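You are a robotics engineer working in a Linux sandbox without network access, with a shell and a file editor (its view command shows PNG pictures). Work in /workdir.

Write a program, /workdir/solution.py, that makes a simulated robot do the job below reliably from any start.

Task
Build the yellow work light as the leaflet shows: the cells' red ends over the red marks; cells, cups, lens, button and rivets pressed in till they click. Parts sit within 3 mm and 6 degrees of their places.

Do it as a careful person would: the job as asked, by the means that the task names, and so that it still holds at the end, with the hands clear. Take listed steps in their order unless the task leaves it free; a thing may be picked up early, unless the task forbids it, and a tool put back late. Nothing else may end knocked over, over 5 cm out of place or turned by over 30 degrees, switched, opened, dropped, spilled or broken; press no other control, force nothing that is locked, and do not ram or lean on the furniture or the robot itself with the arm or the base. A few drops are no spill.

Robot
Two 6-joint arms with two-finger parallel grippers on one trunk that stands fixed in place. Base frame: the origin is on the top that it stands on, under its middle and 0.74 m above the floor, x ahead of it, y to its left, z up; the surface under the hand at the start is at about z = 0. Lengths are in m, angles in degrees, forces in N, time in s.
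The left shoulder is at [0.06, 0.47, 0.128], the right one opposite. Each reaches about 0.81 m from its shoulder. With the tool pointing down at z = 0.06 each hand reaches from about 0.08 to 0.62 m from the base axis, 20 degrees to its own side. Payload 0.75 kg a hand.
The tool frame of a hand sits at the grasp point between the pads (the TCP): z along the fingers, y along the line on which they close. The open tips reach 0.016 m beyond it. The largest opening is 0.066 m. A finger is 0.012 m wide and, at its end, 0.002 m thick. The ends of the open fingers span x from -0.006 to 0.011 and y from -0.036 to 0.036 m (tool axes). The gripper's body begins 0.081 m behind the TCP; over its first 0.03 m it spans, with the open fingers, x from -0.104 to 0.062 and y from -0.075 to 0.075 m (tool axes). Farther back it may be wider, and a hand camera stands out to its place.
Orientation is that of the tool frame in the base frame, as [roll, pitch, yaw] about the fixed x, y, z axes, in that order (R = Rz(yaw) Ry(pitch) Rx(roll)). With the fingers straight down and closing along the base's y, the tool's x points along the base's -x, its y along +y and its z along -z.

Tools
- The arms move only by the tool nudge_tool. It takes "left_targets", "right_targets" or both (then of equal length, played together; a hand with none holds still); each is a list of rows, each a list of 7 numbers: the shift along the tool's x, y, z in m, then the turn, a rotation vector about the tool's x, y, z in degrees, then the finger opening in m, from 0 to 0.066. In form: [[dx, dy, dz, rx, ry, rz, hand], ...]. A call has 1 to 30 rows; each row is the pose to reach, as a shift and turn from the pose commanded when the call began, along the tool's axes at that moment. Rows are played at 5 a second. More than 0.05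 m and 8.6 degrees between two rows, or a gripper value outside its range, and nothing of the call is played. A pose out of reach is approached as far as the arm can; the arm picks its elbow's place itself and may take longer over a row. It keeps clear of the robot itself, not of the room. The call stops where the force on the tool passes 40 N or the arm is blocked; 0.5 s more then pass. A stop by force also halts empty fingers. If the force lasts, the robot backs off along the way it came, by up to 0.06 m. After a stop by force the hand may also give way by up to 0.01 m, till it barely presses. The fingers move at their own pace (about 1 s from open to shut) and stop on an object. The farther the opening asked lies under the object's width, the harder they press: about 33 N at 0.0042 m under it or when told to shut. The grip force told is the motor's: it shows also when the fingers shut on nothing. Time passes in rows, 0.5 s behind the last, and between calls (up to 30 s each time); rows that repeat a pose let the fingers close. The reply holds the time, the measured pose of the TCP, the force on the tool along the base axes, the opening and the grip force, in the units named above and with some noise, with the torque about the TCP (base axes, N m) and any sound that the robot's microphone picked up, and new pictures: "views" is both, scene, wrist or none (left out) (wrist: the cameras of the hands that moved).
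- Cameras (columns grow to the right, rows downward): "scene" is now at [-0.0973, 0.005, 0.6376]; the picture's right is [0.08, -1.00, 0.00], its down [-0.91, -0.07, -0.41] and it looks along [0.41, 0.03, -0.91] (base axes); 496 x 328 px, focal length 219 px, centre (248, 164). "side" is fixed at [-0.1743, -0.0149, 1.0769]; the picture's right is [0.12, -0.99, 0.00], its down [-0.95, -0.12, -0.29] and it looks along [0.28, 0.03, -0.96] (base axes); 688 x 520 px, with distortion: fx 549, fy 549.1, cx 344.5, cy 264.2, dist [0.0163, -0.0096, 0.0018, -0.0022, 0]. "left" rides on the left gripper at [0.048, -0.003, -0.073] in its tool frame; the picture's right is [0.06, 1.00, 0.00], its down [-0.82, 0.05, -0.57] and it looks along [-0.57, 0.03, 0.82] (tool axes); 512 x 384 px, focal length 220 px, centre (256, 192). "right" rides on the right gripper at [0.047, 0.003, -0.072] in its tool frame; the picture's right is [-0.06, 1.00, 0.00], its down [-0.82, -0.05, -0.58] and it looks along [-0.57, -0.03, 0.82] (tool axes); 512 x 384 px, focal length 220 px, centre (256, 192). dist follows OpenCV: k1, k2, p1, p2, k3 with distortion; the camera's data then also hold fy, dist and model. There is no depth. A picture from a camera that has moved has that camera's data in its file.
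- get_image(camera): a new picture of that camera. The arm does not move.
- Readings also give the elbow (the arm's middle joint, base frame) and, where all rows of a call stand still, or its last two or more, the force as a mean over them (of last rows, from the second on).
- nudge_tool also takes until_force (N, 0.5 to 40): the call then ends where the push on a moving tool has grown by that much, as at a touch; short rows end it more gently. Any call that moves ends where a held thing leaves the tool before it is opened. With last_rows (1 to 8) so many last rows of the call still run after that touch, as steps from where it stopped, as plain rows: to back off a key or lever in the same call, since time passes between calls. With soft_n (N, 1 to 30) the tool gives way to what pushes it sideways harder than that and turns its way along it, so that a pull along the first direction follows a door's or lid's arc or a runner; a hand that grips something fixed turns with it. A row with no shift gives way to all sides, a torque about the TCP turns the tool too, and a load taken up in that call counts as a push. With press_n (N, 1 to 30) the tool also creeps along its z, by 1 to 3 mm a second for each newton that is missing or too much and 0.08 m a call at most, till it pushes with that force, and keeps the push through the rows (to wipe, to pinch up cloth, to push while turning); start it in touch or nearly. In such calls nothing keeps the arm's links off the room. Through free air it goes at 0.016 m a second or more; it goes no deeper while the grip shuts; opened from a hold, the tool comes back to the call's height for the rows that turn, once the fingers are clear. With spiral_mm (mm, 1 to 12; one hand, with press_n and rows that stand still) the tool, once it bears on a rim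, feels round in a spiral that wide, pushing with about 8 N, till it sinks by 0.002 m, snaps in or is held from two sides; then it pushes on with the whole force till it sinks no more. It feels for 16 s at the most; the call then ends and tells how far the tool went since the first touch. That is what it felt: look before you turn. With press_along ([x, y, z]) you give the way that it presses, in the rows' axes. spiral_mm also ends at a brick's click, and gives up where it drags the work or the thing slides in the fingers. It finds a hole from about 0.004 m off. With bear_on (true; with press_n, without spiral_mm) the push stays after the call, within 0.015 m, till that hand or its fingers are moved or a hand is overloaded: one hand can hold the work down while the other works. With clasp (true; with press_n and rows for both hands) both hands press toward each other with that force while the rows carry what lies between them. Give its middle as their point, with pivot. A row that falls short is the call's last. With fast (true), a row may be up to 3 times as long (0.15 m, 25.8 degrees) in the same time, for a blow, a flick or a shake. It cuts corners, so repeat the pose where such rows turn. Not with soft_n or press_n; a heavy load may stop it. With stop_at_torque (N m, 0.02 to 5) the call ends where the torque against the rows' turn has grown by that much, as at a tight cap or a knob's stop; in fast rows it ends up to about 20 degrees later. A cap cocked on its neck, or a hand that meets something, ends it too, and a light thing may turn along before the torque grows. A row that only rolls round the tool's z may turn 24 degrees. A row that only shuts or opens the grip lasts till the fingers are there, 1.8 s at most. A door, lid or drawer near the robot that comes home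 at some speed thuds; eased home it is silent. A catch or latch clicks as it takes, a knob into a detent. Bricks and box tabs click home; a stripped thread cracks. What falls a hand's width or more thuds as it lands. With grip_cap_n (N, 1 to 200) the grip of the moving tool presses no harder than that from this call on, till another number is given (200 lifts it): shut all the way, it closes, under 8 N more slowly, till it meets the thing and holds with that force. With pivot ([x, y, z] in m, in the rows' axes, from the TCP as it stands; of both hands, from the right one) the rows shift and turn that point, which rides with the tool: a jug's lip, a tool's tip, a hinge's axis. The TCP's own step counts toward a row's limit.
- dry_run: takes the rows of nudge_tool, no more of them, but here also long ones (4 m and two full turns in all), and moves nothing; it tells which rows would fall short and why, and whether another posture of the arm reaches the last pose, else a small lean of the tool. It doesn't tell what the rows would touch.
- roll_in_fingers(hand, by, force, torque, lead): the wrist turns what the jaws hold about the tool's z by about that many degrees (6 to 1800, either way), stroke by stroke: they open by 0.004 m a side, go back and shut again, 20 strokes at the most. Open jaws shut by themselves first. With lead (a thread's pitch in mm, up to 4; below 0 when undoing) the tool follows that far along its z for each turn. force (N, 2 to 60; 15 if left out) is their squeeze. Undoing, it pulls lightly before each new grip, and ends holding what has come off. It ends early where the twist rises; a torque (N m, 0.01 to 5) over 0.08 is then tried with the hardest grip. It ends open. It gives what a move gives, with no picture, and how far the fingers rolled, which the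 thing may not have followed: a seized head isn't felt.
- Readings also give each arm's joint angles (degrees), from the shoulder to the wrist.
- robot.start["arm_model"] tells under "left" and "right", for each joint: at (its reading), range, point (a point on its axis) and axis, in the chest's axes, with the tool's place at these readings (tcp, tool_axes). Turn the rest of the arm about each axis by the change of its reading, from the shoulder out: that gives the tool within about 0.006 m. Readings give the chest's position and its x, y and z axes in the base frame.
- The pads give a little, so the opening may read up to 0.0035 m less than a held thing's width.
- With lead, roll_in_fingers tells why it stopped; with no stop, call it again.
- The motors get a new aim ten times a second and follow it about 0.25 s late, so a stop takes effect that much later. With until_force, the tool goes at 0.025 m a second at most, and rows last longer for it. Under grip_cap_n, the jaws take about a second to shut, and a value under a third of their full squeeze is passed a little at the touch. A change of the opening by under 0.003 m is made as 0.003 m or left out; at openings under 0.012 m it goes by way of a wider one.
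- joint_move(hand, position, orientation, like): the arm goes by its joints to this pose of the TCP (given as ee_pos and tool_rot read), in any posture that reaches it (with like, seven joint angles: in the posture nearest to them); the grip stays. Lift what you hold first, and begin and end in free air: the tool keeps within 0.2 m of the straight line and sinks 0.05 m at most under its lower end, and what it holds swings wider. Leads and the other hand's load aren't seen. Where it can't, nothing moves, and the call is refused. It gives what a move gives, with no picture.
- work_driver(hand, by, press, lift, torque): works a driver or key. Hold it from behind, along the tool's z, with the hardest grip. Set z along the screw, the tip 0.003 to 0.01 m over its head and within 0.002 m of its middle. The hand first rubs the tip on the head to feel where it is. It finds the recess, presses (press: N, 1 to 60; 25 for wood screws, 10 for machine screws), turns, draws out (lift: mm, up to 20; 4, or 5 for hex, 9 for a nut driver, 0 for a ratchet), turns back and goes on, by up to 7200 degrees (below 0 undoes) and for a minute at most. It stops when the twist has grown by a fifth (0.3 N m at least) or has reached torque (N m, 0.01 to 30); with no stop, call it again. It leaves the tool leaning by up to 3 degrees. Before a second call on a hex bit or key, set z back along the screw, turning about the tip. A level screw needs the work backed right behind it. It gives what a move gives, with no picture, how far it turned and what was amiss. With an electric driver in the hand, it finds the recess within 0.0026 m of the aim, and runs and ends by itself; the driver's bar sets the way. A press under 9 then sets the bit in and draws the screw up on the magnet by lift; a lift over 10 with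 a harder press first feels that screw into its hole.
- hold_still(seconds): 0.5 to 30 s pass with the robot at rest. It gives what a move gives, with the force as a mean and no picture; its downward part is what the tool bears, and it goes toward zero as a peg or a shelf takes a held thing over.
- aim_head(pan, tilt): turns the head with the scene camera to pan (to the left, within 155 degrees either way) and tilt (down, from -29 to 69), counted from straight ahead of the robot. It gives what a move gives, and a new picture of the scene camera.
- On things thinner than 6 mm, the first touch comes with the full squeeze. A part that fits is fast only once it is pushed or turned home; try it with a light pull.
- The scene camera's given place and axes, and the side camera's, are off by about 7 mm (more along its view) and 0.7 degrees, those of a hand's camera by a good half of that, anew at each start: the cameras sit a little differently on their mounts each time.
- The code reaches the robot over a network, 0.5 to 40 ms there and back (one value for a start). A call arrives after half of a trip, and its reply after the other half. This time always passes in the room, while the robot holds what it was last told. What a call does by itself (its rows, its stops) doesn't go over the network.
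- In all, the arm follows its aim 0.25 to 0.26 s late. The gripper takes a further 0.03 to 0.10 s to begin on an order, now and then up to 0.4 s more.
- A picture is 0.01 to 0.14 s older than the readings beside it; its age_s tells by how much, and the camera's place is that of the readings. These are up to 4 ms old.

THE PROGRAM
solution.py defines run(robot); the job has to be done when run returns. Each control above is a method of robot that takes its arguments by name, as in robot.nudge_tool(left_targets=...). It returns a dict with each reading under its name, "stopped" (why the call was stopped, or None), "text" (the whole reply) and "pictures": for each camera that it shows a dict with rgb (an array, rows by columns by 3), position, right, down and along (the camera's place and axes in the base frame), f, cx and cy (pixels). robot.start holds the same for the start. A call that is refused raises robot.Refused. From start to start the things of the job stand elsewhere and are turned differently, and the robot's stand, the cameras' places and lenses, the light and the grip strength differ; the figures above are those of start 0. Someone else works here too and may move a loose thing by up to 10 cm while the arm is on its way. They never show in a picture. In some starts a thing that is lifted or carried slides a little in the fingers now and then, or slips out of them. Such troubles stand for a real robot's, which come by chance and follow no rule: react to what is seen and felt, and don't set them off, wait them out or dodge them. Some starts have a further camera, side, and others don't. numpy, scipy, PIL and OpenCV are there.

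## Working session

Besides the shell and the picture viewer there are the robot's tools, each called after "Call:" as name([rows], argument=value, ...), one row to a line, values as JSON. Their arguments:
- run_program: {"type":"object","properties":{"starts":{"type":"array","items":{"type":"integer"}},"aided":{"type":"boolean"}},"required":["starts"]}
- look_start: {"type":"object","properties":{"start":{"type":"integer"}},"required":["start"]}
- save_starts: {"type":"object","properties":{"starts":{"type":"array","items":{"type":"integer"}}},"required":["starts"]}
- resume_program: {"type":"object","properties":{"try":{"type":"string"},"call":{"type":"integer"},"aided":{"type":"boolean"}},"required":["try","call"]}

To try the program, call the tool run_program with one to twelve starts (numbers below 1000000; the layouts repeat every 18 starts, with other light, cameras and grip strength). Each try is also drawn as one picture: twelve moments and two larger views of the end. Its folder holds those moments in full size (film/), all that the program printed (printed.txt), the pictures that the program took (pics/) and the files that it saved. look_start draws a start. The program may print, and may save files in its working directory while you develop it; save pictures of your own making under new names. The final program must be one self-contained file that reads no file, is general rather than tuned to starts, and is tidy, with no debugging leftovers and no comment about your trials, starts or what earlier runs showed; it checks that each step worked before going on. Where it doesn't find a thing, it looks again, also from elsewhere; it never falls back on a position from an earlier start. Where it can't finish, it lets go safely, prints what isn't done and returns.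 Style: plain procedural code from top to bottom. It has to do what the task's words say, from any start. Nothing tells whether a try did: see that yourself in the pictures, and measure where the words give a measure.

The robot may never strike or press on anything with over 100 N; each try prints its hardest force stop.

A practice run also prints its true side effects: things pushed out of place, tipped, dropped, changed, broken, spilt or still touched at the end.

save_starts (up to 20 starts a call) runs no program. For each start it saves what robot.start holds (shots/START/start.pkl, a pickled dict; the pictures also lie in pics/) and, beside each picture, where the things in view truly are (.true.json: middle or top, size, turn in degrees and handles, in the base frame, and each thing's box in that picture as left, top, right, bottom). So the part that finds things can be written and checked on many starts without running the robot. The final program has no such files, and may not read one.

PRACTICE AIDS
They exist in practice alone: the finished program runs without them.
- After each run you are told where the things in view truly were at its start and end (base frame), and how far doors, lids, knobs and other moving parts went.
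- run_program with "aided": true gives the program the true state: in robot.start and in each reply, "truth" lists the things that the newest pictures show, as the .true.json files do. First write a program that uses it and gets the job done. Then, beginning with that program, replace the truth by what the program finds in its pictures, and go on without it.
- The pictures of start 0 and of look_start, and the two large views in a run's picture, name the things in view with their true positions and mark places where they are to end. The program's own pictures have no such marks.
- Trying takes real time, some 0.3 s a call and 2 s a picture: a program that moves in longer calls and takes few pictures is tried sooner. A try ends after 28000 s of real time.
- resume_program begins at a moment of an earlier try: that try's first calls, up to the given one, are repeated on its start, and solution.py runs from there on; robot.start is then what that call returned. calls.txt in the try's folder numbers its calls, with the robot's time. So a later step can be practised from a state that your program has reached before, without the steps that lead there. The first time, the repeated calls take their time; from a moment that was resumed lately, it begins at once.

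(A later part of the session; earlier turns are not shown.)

```bash
cd /workdir && wc -l src/* && cat src/10_geom.py src/20_shapes.py src/25_parts.py src/27_job.py
```

```text
   66 src/10_geom.py
   75 src/20_shapes.py
   63 src/25_parts.py
   49 src/27_job.py
  228 src/30_vision.py
   45 src/35_fingers.py
  137 src/40_arms.py
   84 src/45_room.py
  166 src/47_moves.py
  183 src/50_survey.py
  275 src/60_look.py
  135 src/70_plan.py
  350 src/80_work.py
   16 src/90_run.py
 1872 total
from functools import cache
from itertools import chain, islice

import cv2
import numpy as np
from scipy.optimize import least_squares
from scipy.spatial.transform import Rotation

# Lengths are in mm and angles in degrees, except where they meet the robot's own calls.
# A pose is a 4 x 4 matrix; a step is a shift and a rotation vector in a pose's own axes.

RAD = np.pi / 180


def shift(x=0.0, y=0.0, z=0.0):
    pose = np.eye(4)
    pose[:3, 3] = x, y, z
    return pose


def turn(x=0.0, y=0.0, z=0.0):
    pose = np.eye(4)
    pose[:3, :3] = cv2.Rodrigues(np.array([x, y, z], float) * RAD)[0]
    return pose


def inv(pose):
    back = np.eye(4)
    back[:3, :3] = pose[:3, :3].T
    back[:3, 3] = -pose[:3, :3].T @ pose[:3, 3]
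    return back


def apply(pose, points):
    return np.asarray(points, float) @ pose[:3, :3].T + pose[:3, 3]


def stepped(pose, step):
    return pose @ shift(*step[:3]) @ turn(*step[3:])


def step_between(a, b):
    between = inv(a) @ b
    return np.r_[between[:3, 3], Rotation.from_matrix(between[:3, :3]).as_rotvec(degrees=True)]


def flat(x, y, yaw, z=0.0):
    return shift(x, y, z) @ turn(z=yaw)


def heading(vector):
    return np.arctan2(vector[1], vector[0]) / RAD


def wrap(angle):
    return (angle + 180) % 360 - 180


def unit(vectors):
    return vectors / np.maximum(np.linalg.norm(vectors, axis=-1, keepdims=True), 1e-9)


def ramp(values, low, high):
    return np.clip((values - low) / (high - low), 0, 1)


# ---------------------------------------------------------------------------------------------
# The parts' shapes, as boxes and upright cones
# ---------------------------------------------------------------------------------------------

# Each surface's colour beside the mat's: the middle and spread of the logarithms of its
# brightness, of red over blue, and of green over both.
COLOURS = {
    "mat": ((-0.25, 0.01, 0.0), (0.33, 0.06, 0.035)),
    "yellow": ((-0.25, 1.35, 0.38), (0.45, 0.45, 0.16)),
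    "bore": ((-1.45, 2.1, 0.62), (0.4, 0.55, 0.25)),
    "red": ((-0.6, 1.1, -0.36), (0.4, 0.4, 0.15)),
    "orange": ((-0.5, 1.55, 0.0), (0.4, 0.4, 0.12)),
    "green": ((-0.45, -0.1, 0.38), (0.45, 0.2, 0.15)),
    "board": ((-0.7, -0.15, 0.3), (0.4, 0.2, 0.13)),
    "white": ((0.22, 0.22, -0.01), (0.25, 0.08, 0.04)),
    "grey": ((0.0, 0.2, 0.0), (0.25, 0.07, 0.04)),
    "black": ((-0.9, 0.18, -0.01), (0.35, 0.1, 0.05)),
    "hole": ((-1.8, 0.12, 0.0), (0.45, 0.2, 0.08)),
    "blue": ((-0.3, -0.4, -0.07), (0.3, 0.2, 0.06)),
    "lens": ((0.2, 0.12, 0.0), (0.15, 0.06, 0.04)),
    "chrome": ((0.0, 0.2, 0.0), (0.7, 0.08, 0.04)),
    "amber": ((0.08, 0.8, 0.23), (0.25, 0.3, 0.12)),
}
SURFACES = list(COLOURS)


def box(x0, x1, y0, y1, z0, z1, surface, edges=True):
    return "box", (min(x0, x1), min(y0, y1), z0, max(x0, x1), max(y0, y1), z1), surface, edges


def cone(x, y, z0, z1, r0, r1, surface, edges=True):
    return "cone", (x, y, z0, z1, r0, r1), surface, edges


def spot(x, y, z, radius, surface):
    return cone(x, y, z, z + 0.02, radius, radius, surface)


def along_line(a, b, spacing):
    a, b = np.array(a, float), np.array(b, float)
    count = max(1, int(np.linalg.norm(b - a) / spacing))
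    points = a + np.outer((np.arange(count) + 0.5) / count, b - a)
    return np.c_[points, np.tile(unit(b - a), (count, 1))]


def shape(solids, spacing):
    """Gathers solids into arrays, with points and directions along their sharp edges."""
    edges = []
    for kind, size, _, _ in (solid for solid in solids if solid[3]):
        if kind == "box":
            x0, y0, z0, x1, y1, z1 = size
            ring = [(x0, y0), (x1, y0), (x1, y1), (x0, y1)]
            for a, b in zip(ring, ring[1:] + ring[:1]):
                edges.append(along_line((*a, z1), (*b, z1), spacing))
                if z1 - z0 > 0.3:
                    edges += [along_line((*a, z0), (*b, z0), spacing), along_line((*a, z0), (*a, z1), spacing)]
        else:
            x, y, z0, z1, r0, r1 = size
            for z, r in [(z1, r1), (z0, r0)][:1 + (z1 - z0 > 0.3)]:
                a = np.linspace(0, 2 * np.pi, max(14, int(2 * np.pi * r / spacing)), endpoint=False)
                edges.append(np.c_[x + r * np.cos(a), y + r * np.sin(a), z + 0 * a, -np.sin(a), np.cos(a), 0 * a])
    boxes, cones = ([solid for solid in solids if solid[0] == kind] for kind in ("box", "cone"))
    edges = np.vstack(edges)
    return {
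        "boxes": np.array([solid[1] for solid in boxes], np.float32).reshape(-1, 6),
        "cones": np.array([solid[1] for solid in cones], float).reshape(-1, 6),
        "low": np.min([size[:3] if kind == "box" else (size[0] - max(size[4:]), size[1] - max(size[4:]), size[2])
                       for kind, size, _, _ in solids], axis=0),
        "high": np.max([size[3:] if kind == "box" else (size[0] + max(size[4:]), size[1] + max(size[4:]), size[3])
                        for kind, size, _, _ in solids], axis=0),
        "flanks": [solid[1] for solid in cones if solid[3] and solid[1][3] - solid[1][2] > 2],
        "surfaces": np.array([SURFACES.index(solid[2]) for solid in boxes + cones]),
        "edges": edges,
        "spacing": spacing,
    }


SIDES = (-1, 1)
CORNERS = [(96 * i, 19 * j) for i in SIDES for j in SIDES]
LAMPS = (-51, -17, 17, 51)


def back_solids():
    solids = [box(-105, 105, -28, 28, 0, 3.2, "yellow")]
    for side in SIDES:
        solids += [box(-105, 105, 25 * side, 28 * side, 0, 13.7, "yellow"),
                   box(102 * side, 105 * side, -28, 28, 0, 13.7, "yellow"),
                   box(64, 84, 11.5 * side, 18.5 * side, 3, 20.5, "yellow"),
                   cone(74, 15 * side, 20.5, 26.5, 2, 2, "yellow", False)]
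        solids += [cone(x, 17 * side, 3, 24.5, 4, 4, "yellow") for x in (-83, 49)]
        solids += [box(x - 2, x + 2, 9.3 * side, 12 * side, 3, 14, "yellow", False) for x in (-83, -35, -10, 38)]
        for x in (-41.6, 31.2):
            solids += [box(x - a, x + a, 18 * side - b, 18 * side + b, 3, 3.24, "white", False) for a, b in ((4, 1), (1, 4))]
    for x, y in CORNERS:
        solids += [cone(x, y, 3, 42.3, 5.1, 5.1, "yellow"), cone(x, y, 42.3, 44.3, 5.1, 4.4, "yellow"), spot(x, y, 44.3, 3.1, "bore")]
    solids += [cone(x, 17, 24.5, 31.4, 2.5, 2.5, "yellow") for x in (-83, 49)]
    solids += [box(x, x + 21, -24.5, 24.5, 3.2, 3.22, "red") for x in (-47, 26)]
    solids += [box(x, x + 2.2, -7, 7, 3, 18, "red", False) for x in (-26, 47)]
    solids += [box(x, x + 3, -7, 7, 3, 18, "yellow", False) for x in (-95, -22)]
    return solids


def strip_solids():
    solids = [box(-72, 72, -24, 24, 8, 8.8, "white"), box(-56, 56, 19, 23, 8.8, 8.82, "blue")]
    solids += [spot(66 * side, 17, 8.8, 2.9, "black") for side in SIDES]
    for x in LAMPS:
        solids += [cone(x, 0, 8.8, 12.3, 5, 4, "white", False), spot(x, 0, 12.35, 2.5, "amber")]
    return solids


def stand_solids():
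    solids = [box(-90, 90, -40, 40, 0, 6, "grey")]
    for side in SIDES:
        for x in (30, 70):
            solids += [cone(x, 21.3 * side, 6, 21, 7.3, 7.3, "grey"), spot(x, 21.3 * side, 21, 2.8, "hole")]
        solids += [box(x - 1.5, x + 1.5, 22.5 * side, 25.5 * side, 6, 11, "grey", False) for x in (-80.5, -58, -30.5, -8)]
    return solids


SOLIDS = {
    "stand": stand_solids(),
    "back": back_solids(),
    "cell": [cone(0, 0, -32.5, 21.3, 9, 9, "green"), cone(0, 0, 21.3, 32.5, 9, 9, "red")],
    "switch": [box(-14, 14, -20, 20, 0, 2, "board"), box(-8, 8, -8, 8, 2, 18, "black"), cone(0, 0, 18, 23.2, 3, 3, "white")]
    + [box(8 * side, 12.4 * side, -5, 5, 2, 4, "chrome", False) for side in SIDES],
    "strip": strip_solids(),
    "cup": [cone(0, 0, 0, 7, 7, 15, "mat", False), cone(0, 0, 7, 15.9, 15, 15, "mat", False), spot(0, 0, 16, 15, "chrome")],
    "front": [box(-105, 105, -28, 28, 0, 34, "black"), box(-86, 52, -16, 16, 34, 34.02, "hole"), spot(74, 0, 34, 8.5, "hole")]
    + [spot(x, y, 34, 2.8, "hole") for x, y in CORNERS],
    "lens": [box(-70.1, 70.1, -17.2, 17.2, 3, 10.6, "lens")],
    "button": [cone(0, 0, 0, 17, 8, 8, "orange")],
    "rivet": [cone(0, 0, 0, 1.5, 0.8, 2.5, "white"), cone(0, 0, 1.5, 14, 2.5, 2.5, "white"), cone(0, 0, 14, 23, 6.1, 6.1, "white")],
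}
SHAPES = {kind: shape(solids, 1.2 if kind in ("switch", "cup", "button", "rivet") else 2.5) for kind, solids in SOLIDS.items()}

# Between the fingers the lens shows its rounded rim too, and an upright rivet's flank lies in the shade.
HELD_LENS = shape([box(-70.8, 70.8, -17.7, 17.7, 3, 11, "lens")], 2.5)
SHADED_RIVET = shape([cone(0, 0, 14, 22, 6.1, 6.1, "black", False), cone(0, 0, 22, 23, 6.1, 5.7, "white")], 1.2)


# How each part is gripped as it lies: its width, the height at which the pads bear, the height of
# the fingertips, the places along it, and the step between the ways round.
GRIPS = {kind: dict(zip(("width", "contact", "low", "alongs", "spin"), grip)) for kind, grip in {
    "back": (56, 10, 4, (0, -20, 20, -40, 40), 180),
    "cell": (18, 9, 3, (0, -6, 6, -12, 12), 180),
    "switch": (16, 14, 9, (0,), 90),
    "strip": (48, 8, 2, (0, -18, 18, -36, 36), 180),
    "cup": (30, 13, 7.5, (0,), 15),
    "front": (56, 27, 19, (0, -20, 20, -40, 40), 180),
    "lens": (36, 8.5, 5.8, (-38, -26, -12, 0, 20), 180),
    "button": (16, 14, 10.5, (0,), 15),
    "rivet": (12.2, 6.1, 1.8, (0,), 180),
}.items()}

# How each part goes in. The heights over its seat: where it first meets its guides, where it is
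# surely between them, and down to which the fingers take it. Then the step between equal ways
# round, and whether it clicks.
FITS = {kind: dict(zip(("entry", "snug", "release", "spin", "clicks"), fit)) for kind, fit in {
    "cell": (14.3, 9, 0, 360, True),
    "switch": (3.7, 1.8, 0, 180, False),
    "strip": (6.5, 2, 0, 360, False),
    "cup": (3.5, 2, 0, 15, True),
    "front": (30.6, 2.5, 0, 360, False),
    "lens": (3, 2, 0, 180, True),
    "button": (8, 5, 0, 15, True),
    "rivet": (14, 8, 4, 15, True),
}.items()}

# The leaflet's steps, with each part's seat in the axes of the light's back.
STEPS = ([("cell", shift(x, 0, 13) @ turn(y=90)) for x in (-59, 14)]
         + [("switch", shift(74, 0, 21.8)), ("strip", shift(-17, 0, 18.7))]
         + [("cup", shift(x - 17, 0, 27.5)) for x in LAMPS]
         + [("front", shift(0, 0, 13.7)), ("lens", shift(-17, 0, 44.7)), ("button", shift(74, 0, 40))]
         + [("rivet", shift(x, y, 33.7)) for x, y in CORNERS])


class Trouble(Exception):
    """A step did not go as it should."""


def lying(kind):
    """A part's pose as it lies on the table, from level axes under the place where it is gripped."""
    return {"cell": shift(z=9) @ turn(y=90), "rivet": shift(18.5, 0, 6.1) @ turn(y=-90)}.get(kind, np.eye(4))


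def footing(thing):
    return thing["pose"] @ inv(lying(thing["kind"]))
```

```bash
cd /workdir && cat src/30_vision.py src/35_fingers.py src/40_arms.py
```

```text
# ---------------------------------------------------------------------------------------------
# Fitting shapes to pictures
# ---------------------------------------------------------------------------------------------

def colour_features(rgb):
    """Brightness and two colour ratios of every pixel, counted from the blue mat's."""
    r, g, b = np.log(rgb + 8).transpose(2, 0, 1)
    features = np.dstack([(r + g + b) / 3, r - b, g - (r + b) / 2])
    some = features[::4, ::4].reshape(-1, 3)
    light = some[(some[:, 0] > np.percentile(some[:, 0], 90) - 0.9) & (abs(some[:, 2]) < 0.15)]
    some = light if len(light) > 50 else some
    mat = np.percentile(some, 8, axis=0)
    for _ in range(3):
        mat = np.median(some[np.argsort(abs(some[:, 1] - mat[1]))[:max(20, (abs(some[:, 1] - mat[1]) < 0.07).sum())]], axis=0)
    return features - mat


def make_view(picture, pose):
    rgb = cv2.GaussianBlur(np.asarray(picture["rgb"], np.float32), (0, 0), 0.7)
    return {
        "rgb": rgb,
        "features": colour_features(rgb),
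        "pose": pose,
        "f": picture["f"],
        "centre": np.array([picture["cx"], picture["cy"]]) - 0.5,
        "open": np.ones(rgb.shape[:2], np.float32),
        "maps": {},
    }


def project(view, points):
    """Pixels of points given in the camera's axes."""
    return view["centre"] + view["f"] * points[..., :2] / np.maximum(points[..., 2:], 1.0)


def rays(view, pixels):
    pixels = np.asarray(pixels, float)
    return np.concatenate([(pixels - view["centre"]) / view["f"], np.ones(pixels.shape[:-1] + (1,))], axis=-1)


def sample(image, pixels):
    spots = np.ascontiguousarray(pixels, np.float32).reshape(len(pixels), -1, 2)
    return cv2.remap(image, spots, None, cv2.INTER_LINEAR).reshape(pixels.shape[:-1] + image.shape[2:])


def likeness(view, surface):
    if surface not in view["maps"]:
        middle, spread = np.float32(COLOURS[SURFACES[surface]])
        off = (view["features"] - middle) / spread
        view["maps"][surface] = (1 + np.einsum("ijk,ijk->ij", off, off) / 6) ** -4.5
    return view["maps"][surface]


def glitter(view):
    """Chrome has no colour of its own; it shows as a patch full of small edges."""
    slope = np.hypot(*np.gradient(view["features"][..., 0]))
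    grain = np.percentile(slope, 35)
    busy = ramp(slope, 3 * grain + 0.01, 5 * grain + 0.035)
    return cv2.morphologyEx(np.float32(busy), cv2.MORPH_CLOSE, cv2.getStructuringElement(cv2.MORPH_ELLIPSE, (9, 9)))


def share(view, inner, outer):
    """For each pixel, how surely it shows the surface `inner` rather than `outer` or a stranger."""
    if (inner, outer) not in view["maps"]:
        own = likeness(view, inner)
        own = own / (own + likeness(view, outer) + 0.004)
        view["maps"][inner, outer] = (own + glitter(view)) / 2 if SURFACES[inner] == "chrome" else own
    return view["maps"][inner, outer]


def cast(solid, origin, directions):
    """Where rays first meet a shape: their lengths and the surfaces that they meet."""
    d = np.where(abs(directions) < 1e-9, 1e-9, directions)
    boxes, slow = solid["boxes"], np.float32(1 / d)
    enter, leave = np.float32(0), np.float32(np.inf)
    for axis in range(3):
        a = np.float32(boxes[:, axis] - origin[axis]) * slow[:, axis, None]
        b = np.float32(boxes[:, axis + 3] - origin[axis]) * slow[:, axis, None]
        enter, leave = np.maximum(enter, np.minimum(a, b)), np.minimum(leave, np.maximum(a, b))
    x, y, z0, z1, r0, r1 = solid["cones"].T
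    dx, dy, dz = d[:, :1], d[:, 1:2], d[:, 2:]
    x, y, slope = origin[0] - x, origin[1] - y, (r1 - r0) / (z1 - z0)
    r = r0 + slope * (origin[2] - z0)
    a, b, c = dx * dx + dy * dy - (slope * dz) ** 2, x * dx + y * dy - r * slope * dz, x * x + y * y - r * r
    low, high = (z0 - origin[2]) / dz, (z1 - origin[2]) / dz
    first, last = np.minimum(low, high), np.maximum(low, high)
    with np.errstate(invalid="ignore", divide="ignore"):
        flank = (-b - np.sqrt(b * b - a * c)) / a
        flank = np.where((flank >= first) & (flank <= last), flank, np.inf)
    cones = np.where((a * first + 2 * b) * first + c <= 0, first, flank)
    lengths = np.c_[np.where(enter <= leave, enter, np.inf), np.where(cones > 0, cones, np.inf)]
    nearest = lengths.argmin(axis=1)
    return lengths[np.arange(len(d)), nearest], solid["surfaces"][nearest]


def render(view, bodies, pixels):
    """The depth, the surface and the body's number that the camera would see at these pixels."""
    directions = rays(view, pixels)
    depth, surface, owner = np.full(len(pixels), np.inf), np.zeros(len(pixels), int), np.full(len(pixels), -1)
    for number, (solid, pose) in enumerate(bodies):
        eye = inv(pose) @ view["pose"]
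        lengths, surfaces = cast(solid, eye[:3, 3], directions @ eye[:3, :3].T)
        nearer = lengths < depth
        depth[nearer], surface[nearer], owner[nearer] = lengths[nearer], surfaces[nearer], number
    return depth, surface, owner


def image_normals(view, seen, edges):
    pixels = project(view, apply(seen, edges[:, :3]))
    ahead = project(view, apply(seen, edges[:, :3] + 0.1 * edges[:, 3:])) - pixels
    return pixels, unit(ahead)[:, ::-1] * (1, -1), np.linalg.norm(ahead, axis=1) * 10


def outline(view, solid, pose, others=()):
    """The shape's visible edges between two surfaces; each one's normal leads from `inner` to `outer`."""
    if "inner" in solid:
        return solid
    seen = inv(view["pose"]) @ pose
    eye = inv(seen)[:3, 3]
    edges = [solid["edges"]]
    for x, y, z0, z1, r0, r1 in solid["flanks"]:
        radius, distance = r0 + (r1 - r0) * (eye[2] - z0) / (z1 - z0), np.hypot(eye[0] - x, eye[1] - y)
        for side in (-1, 1) if distance > abs(radius) + 0.5 else ():
            a = np.arctan2(eye[1] - y, eye[0] - x) + side * np.arccos(radius / distance)
            ends = [(x + r * np.cos(a), y + r * np.sin(a), z) for r, z in ((r0, z0), (r1, z1))]
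            edges.append(along_line(*ends, solid["spacing"]))
    edges = np.vstack(edges)
    pixels, normals, stretch = image_normals(view, seen, edges)
    depth = apply(seen, edges[:, :3])[:, 2]
    keep = (depth > 20) & (sample(view["open"], pixels) > 0.99)
    edges, pixels, normals, stretch, depth = (a[keep] for a in (edges, pixels, normals, stretch, depth)) if keep.any() else (
        a[:1] for a in (edges, pixels, normals, stretch, depth))
    bodies = [(solid, pose), *others]
    (near_a, face_a, own_a), (near_b, face_b, own_b) = (render(view, bodies, pixels + s * normals) for s in (-0.25, 0.25))
    flip = (own_a != 0) | ((own_b == 0) & (face_a == 0))
    edges[flip, 3:] *= -1
    normals[flip] *= -1
    inner, outer = np.where(flip, face_b, face_a), np.where(flip, face_a, face_b)
    keep = keep.any() & (inner != outer) & (np.maximum(near_a, near_b) > depth - 1.5) & ((own_a == 0) | (own_b == 0))
    edges, pixels, normals, stretch, inner, outer = (a[keep] for a in (edges, pixels, normals, stretch, inner, outer))
    wide = (render(view, bodies, pixels - 2 * normals)[1] == inner) & (render(view, bodies, pixels + 2 * normals)[1] == outer)
    weight = np.minimum(stretch * solid["spacing"] / 3, 1)
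    return {"edges": edges[wide], "inner": inner[wide], "outer": outer[wide], "weight": weight[wide]}


def shares(view, lines, pixels):
    values = np.zeros(pixels.shape[:-1], np.float32)
    for inner, outer in set(zip(lines["inner"], lines["outer"])):
        chosen = (lines["inner"] == inner) & (lines["outer"] == outer)
        values[chosen] = sample(share(view, inner, outer), pixels[chosen])
    return values


def find_edges(view, lines, pixels, normals, reach):
    """Looks along each normal for an edge of the right colours: its offset and how sure it is."""
    offsets = np.arange(-2 * round(reach) - 5, 2 * round(reach) + 6) / 2
    spots = pixels[:, None] + offsets[None, :, None] * normals[:, None]
    sideways = normals[:, None, ::-1] * (1, -1)
    profile = sum(sample(view["rgb"], spots + s * sideways) for s in (-1, 0, 1)) / 3
    slope = np.linalg.norm(profile[:, 2:] - profile[:, :-2], axis=2)[:, 3:-3]
    inside, clear = shares(view, lines, spots), sample(view["open"], spots)
    contrast = np.maximum(inside[:, :-10] - inside[:, 10:], 0) * clear[:, :-10] * clear[:, 10:]
    before, here, after = slope[:, :-2], slope[:, 1:-1], slope[:, 2:]
    sure = np.sqrt(contrast) * (here >= before) * (here > after) * here / (here + 6)
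    best = (sure * (0.2 + here / (here.max(axis=1, keepdims=True) + 1e-6)) * np.exp(-(offsets[5:-5] / reach) ** 2)).argmax(axis=1)
    before, here, after, sure = (a[np.arange(len(best)), best] for a in (before, here, after, sure))
    fraction = np.clip((after - before) / (2 * (2 * here - before - after) + 1e-6), -0.5, 0.5)
    return offsets[5:-5][best] + fraction / 2, sure


def edge_slopes(view, seen, points, normals):
    """How far each edge moves along its normal for a small step of the body."""
    at = apply(seen, points)
    pull = np.c_[normals, -(normals * at[:, :2]).sum(axis=1) / at[:, 2]] * view["f"] / at[:, 2:] @ seen[:3, :3]
    return np.c_[pull, np.cross(points, pull) * RAD]


def belief(pose, spread, axes=None):
    """A pose with its certainty, from the spreads of its six freedoms along `axes` (the base's if none)."""
    into = np.kron(np.eye(2), (pose if axes is None else inv(axes) @ pose)[:3, :3]) / np.array(spread, float)[:, None]
    return pose, into.T @ into


def refine(view, solid, pose, prior, others=(), reaches=(6, 4, 2.5, 2)):
    """Draws a shape's edges onto the picture's, held by a prior belief."""
    result = {"pose": pose, "score": 0.0, "count": 0.0, "certainty": np.zeros((6, 6))}
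    for number, reach in enumerate(reaches):
        if number in (0, len(reaches) // 2):
            lines = outline(view, solid, pose, others)
        if len(lines["edges"]) < 6:
            return dict(result, score=0.0)
        points, seen = lines["edges"][:, :3], inv(view["pose"]) @ pose
        pixels, normals, _ = image_normals(view, seen, lines["edges"])
        offsets, sure = find_edges(view, lines, pixels, normals, reach)
        found = pixels + offsets[:, None] * normals
        for scale in (reach / 2, reach / 3, reach / 4):
            seen = inv(view["pose"]) @ pose
            miss = ((found - project(view, apply(seen, points))) * normals).sum(axis=1)
            weight = lines["weight"] * sure / (1 + (miss / scale) ** 2) ** 2
            slopes = edge_slopes(view, seen, points, normals)
            certainty = slopes.T @ (slopes * weight[:, None])
            pose = stepped(pose, np.linalg.solve(certainty + prior[1], slopes.T @ (weight * miss)
                                                 + prior[1] @ step_between(pose, prior[0])))
        count = (lines["weight"] * np.minimum(2 * sure, 1) * np.exp(-(miss / 1.2) ** 2)).sum()
        result = {"pose": pose, "score": count / lines["weight"].sum(), "count": count, "certainty": certainty,
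                  "lines": lines, "found": found, "normals": normals, "miss": miss, "weight": weight}
    return result


def slide(view, solid, pose, radius, others=()):
    """Slides a shape's outline over the picture by up to `radius` pixels: the best match and its pose."""
    lines = outline(view, solid, pose, others)
    if len(lines["edges"]) < 6:
        return 0.0, pose
    lines = {key: value[::len(value) // 200 + 1] for key, value in lines.items()}
    pixels, normals, _ = image_normals(view, inv(view["pose"]) @ pose, lines["edges"])
    steps = np.arange(-(radius // 2), radius // 2 + 1) * 2.0
    grid = np.stack(np.meshgrid(steps, steps), axis=-1).reshape(-1, 2)
    spots = [np.float32(pixels + s * normals)[:, None] + np.float32(grid) for s in (-2, 2)]
    match = (shares(view, lines, spots[0]) - shares(view, lines, spots[1])) * sample(view["open"], spots[1])
    score = lines["weight"] @ match / (lines["weight"].sum() + 5) * (1 - 0.1 * (grid ** 2).sum(axis=1) / (radius + 1) ** 2)
    middle = pixels.mean(axis=0)
    old, new = (view["pose"][:3, :3] @ rays(view, p) for p in (middle, middle + grid[score.argmax()]))
    depth = apply(inv(view["pose"]) @ pose, lines["edges"][:, :3])[:, 2].mean()
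    level = old[2] / new[2] if max(old[2], new[2]) < -0.4 else 1.0
    return score.max(), shift(*((new * level - old) * depth)) @ pose




# ---------------------------------------------------------------------------------------------
# The fingers as a hand's camera sees them
# ---------------------------------------------------------------------------------------------

# Points of a finger in the tool's axes, with y counted outward from the finger's gripping face.
FINGER_EDGES = np.array([[(14.4, 13.7, -12.6), (8.8, 2.3, 14.5)], [(7.0, 0.0, 16.35), (0.0, 0.0, 16.2)],
                         [(-2.3, 0.2, 13.8), (-23.6, 6.1, -45.2)]])
FINGER_HULLS = (
    [(8.5, 0, 16.3), (8.5, 1.6, 16.1), (-1.5, 0, 16.1), (20, 25, -40), (20, 5, -40), (-28, 7, -57), (-28, 40, -57)],
    [(x, y, z) for x, z in ((20, -38), (24, -42), (25.5, -47), (25, -54), (17, -60)) for y in (7, 34)],
    [(x, y, z) for x, z in ((17, -60), (-28, -57), (-45, -75), (0, -70)) for y in (8, 60)],
)
TIP = shift(3.5, 0, 16)


def finger_points(points, side, opening):
    return np.asarray(points, float) * (1, side, 1) + (0, side * opening / 2, 0)


def finger_lines(opening):
    edges = np.vstack([along_line(*finger_points(ends, side, opening)[::-side], 1.5)
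                       for side in (-1, 1) for ends in FINGER_EDGES])
    count = len(edges)
    return {"edges": edges, "inner": np.full(count, SURFACES.index("black")), "outer": np.zeros(count, int),
            "weight": np.ones(count)}


def fit_mount(picture, nominal, opening):
    """Finds from the fingers' outline where the camera truly sits on its hand."""
    view, lines = make_view(picture, nominal), finger_lines(opening)
    prior = belief(np.eye(4), (6, 6, 6, 0.3, 0.3, 0.3))
    fits = [refine(view, lines, shift(x, y, z), prior, reaches=(14, 8, 5, 3, 2, 2))
            for x in (-7, 0, 7) for y in (-7, 0, 7) for z in (-7, 0, 7)]
    return inv(max(fits, key=lambda fit: fit["score"])["pose"]) @ nominal


def hide_fingers(view, mount, opening):
    hidden = np.zeros(view["open"].shape, np.uint8)
    for side in (-1, 1):
        for hull in FINGER_HULLS:
            pixels = project(view, apply(inv(mount), finger_points(hull, side, opening)))
            cv2.fillConvexPoly(hidden, cv2.convexHull(np.round(np.clip(pixels, -5000, 5000)).astype(np.int32)), 1)
    view["open"] = np.float32(1 - cv2.dilate(hidden, np.ones((5, 5), np.uint8)))


# ---------------------------------------------------------------------------------------------
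# The arms
# ---------------------------------------------------------------------------------------------

SHOULDERS = {"left": np.array([60, 470, 128.1]), "right": np.array([60, -470, 128.1])}
UPPER_ARM, ELBOW_OFFSET, FOREARM, WRIST_TO_TCP = 300.0, 59.55, 300.0, 199.8
LOWEST = np.array([-170, -98, 30, -170, 12, -172])
HIGHEST = np.array([170, 67, 174, 170, 123, 172])

# Friction holds a joint while its aim stays within SLACK of a point SAG beyond the joint's angle;
# the shoulder's share grows with the reach. A joint rests at the edge of that band after a RUN_UP.
# Under load it yields by GIVE degrees for each N m.
SLACK = np.array([0.14, 0.94, 0.37, 0.14, 0.15, 0.16])
SAG = np.array([0.0, -1.11, -0.44, 0.0, 0.0, 0.0])
RUN_UP = np.array([0.3, 0.7, 0.3, -0.6, -0.3, 0.5])
DOWNWARD = np.array([0, 1, 1, 0, -1, 0])
GIVE = 1 / np.array([3.0, 5.8, 6.0, 1.4, 1.4, 0.7])


def forward(hand, q):
    """The tool's pose for the angles of waist, shoulder, elbow, forearm, wrist and hand."""
    return (shift(*SHOULDERS[hand]) @ turn(z=q[0]) @ turn(y=q[1]) @ shift(ELBOW_OFFSET, 0, UPPER_ARM) @ turn(y=q[2])
            @ shift(z=FOREARM) @ turn(z=q[3]) @ turn(y=q[4]) @ turn(z=q[5]) @ shift(z=WRIST_TO_TCP))


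def inverse(hand, pose):
    wrist = pose[:3, 3] - WRIST_TO_TCP * pose[:3, 2] - SHOULDERS[hand]
    upper, bend = np.hypot(UPPER_ARM, ELBOW_OFFSET), np.arctan2(ELBOW_OFFSET, UPPER_ARM)
    knee = np.arccos(np.clip((wrist @ wrist - upper ** 2 - FOREARM ** 2) / (2 * upper * FOREARM), -1, 1))
    shoulder = (np.arctan2(np.hypot(*wrist[:2]), wrist[2]) - bend
                - np.arctan2(FOREARM * np.sin(knee), upper + FOREARM * np.cos(knee)))
    arm = np.array([heading(wrist), shoulder / RAD, (knee + bend) / RAD])
    rest = (turn(z=arm[0]) @ turn(y=arm[1] + arm[2])).T @ pose
    return np.r_[arm, heading(rest[:2, 2]), np.arccos(np.clip(rest[2, 2], -1, 1)) / RAD, heading(rest[2, :2] * (-1, 1))]


def joints_for(arm, pose):
    """The motors' angles that truly bring the tool to a pose."""
    return inverse(arm["hand"], pose) - arm["offsets"]


def lead(q, sides):
    """How far beyond these angles the aims must lie for joints that move to these sides to get there."""
    reach = UPPER_ARM * np.sin(q[1] * RAD) + ELBOW_OFFSET * np.cos(q[1] * RAD) + FOREARM * np.sin((q[1] + q[2]) * RAD)
    return (SAG + SLACK * sides) * (1, reach / 500, 1, 1, 1, 1)


def in_range(q, margin=0.0):
    return bool(np.all(q > LOWEST + margin) and np.all(q < HIGHEST - margin))


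def suits(arm, pose, margin):
    """Whether an arm reaches a pose with some degrees to spare, without stretching past the mast."""
    wrist = apply(pose, (0, 0, -WRIST_TO_TCP))
    return in_range(joints_for(arm, pose), margin) and (wrist[0] > 60 or wrist[1] * np.sign(SHOULDERS[arm["hand"]][1]) > 40)


def tool(arm):
    return forward(arm["hand"], arm["joints"] + arm["offsets"])


def read_pose(reply, hand):
    pose = shift(*np.array(reply[hand + "_ee_pos"]) * 1000)
    pose[:3, :3] = Rotation.from_euler("xyz", reply[hand + "_tool_rot"], degrees=True).as_matrix()
    return pose


def given_pose(picture):
    pose = shift(*np.array(picture["position"]) * 1000)
    pose[:3, :3] = Rotation.from_matrix(np.array([picture["right"], picture["down"], picture["along"]]).T).as_matrix()
    return pose


def call(job, control, **details):
    """Works one of the robot's controls and takes in its readings."""
    try:
        reply = getattr(job["robot"], control)(**details)
    except job["robot"].Refused as refusal:
        raise Trouble(refusal)
    take_readings(job, reply)
    return reply


def take_readings(job, reply):
    job["clicks"] += any(sound in str(reply.get("heard")) for sound in ("snap", "click"))
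    for hand, arm in job["arms"].items():
        arm["joints"] = inverse(hand, read_pose(reply, hand))
        arm["posture"] = reply[hand + "_joint angles"]
        arm["elbow"] = np.array(reply[hand + "_elbow"]) * 1000
        arm["opening"] = reply[hand + "_opening"] * 1000
        arm["force"] = np.array(reply.get(hand + "_mean force", reply[hand + "_force"]))


def rows_for(arm, aims):
    start = forward(arm["hand"], arm["aim"])
    steps = [step_between(start, forward(arm["hand"], aim)) for aim in aims]
    return {arm["hand"] + "_targets": [[*(step[:3] / 1000).tolist(), *step[3:].tolist(), arm["grip"] / 1000] for step in steps]}


def row_lengths(hand, way):
    """The steps along a way of joint angles, as shares of the longest row."""
    poses = [forward(hand, q) for q in way]
    steps = np.array([step_between(a, b) for a, b in zip(poses, poses[1:])])
    return np.maximum(np.linalg.norm(steps[:, :3], axis=1) / 44, np.linalg.norm(steps[:, 3:], axis=1) / 7.6)


def play(job, arm, aims, **options):
    """Sends the arm through aims for its joints, one to a row, till the last or till it is stopped."""
    way = [arm["aim"], *aims]
    aims = np.vstack([np.linspace(a, b, int(length / 1.08) + 2)[1:] for a, b, length in zip(way, aims, row_lengths(arm["hand"], way))])
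    for part in np.array_split(aims, -(-len(aims) // 22)):
        reply = call(job, "nudge_tool", **rows_for(arm, part), **options)
        arm["aim"] = part[-1]
        if reply["stopped"]:
            arm.update(aim=arm["joints"], adrift=True)
            break
    return reply


def reset_aim(job, arm):
    """Gives the motors a known aim, since all rows count from it."""
    pose = forward(arm["hand"], arm["joints"])
    arm.update(aim=arm["joints"], adrift=False)
    call(job, "joint_move", hand=arm["hand"], position=(pose[:3, 3] / 1000).tolist(), like=list(arm["posture"]),
         orientation=Rotation.from_matrix(pose[:3, :3]).as_euler("xyz", degrees=True).tolist())


def glide(hand, way, easing=0.4, pace=1.0):
    """Spaces rows along a way of joint angles, so that the arm starts and ends gently."""
    way = np.vstack([np.linspace(a, b, int(abs(b - a).max() / 4) + 2)[:-1] for a, b in zip(way, way[1:])] + [way[-1]])
    lengths = np.r_[0, np.cumsum(row_lengths(hand, way))]
    marks = [0.0]
    while len(marks) == 1 or marks[-1] < lengths[-1]:
        marks.append(marks[-1] + min(pace, 0.4 + marks[-1], easing * (lengths[-1] - marks[-1] + easing / 8)))
    return list(np.array([np.interp(marks[1:], lengths, joint) for joint in way.T]).T)
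```

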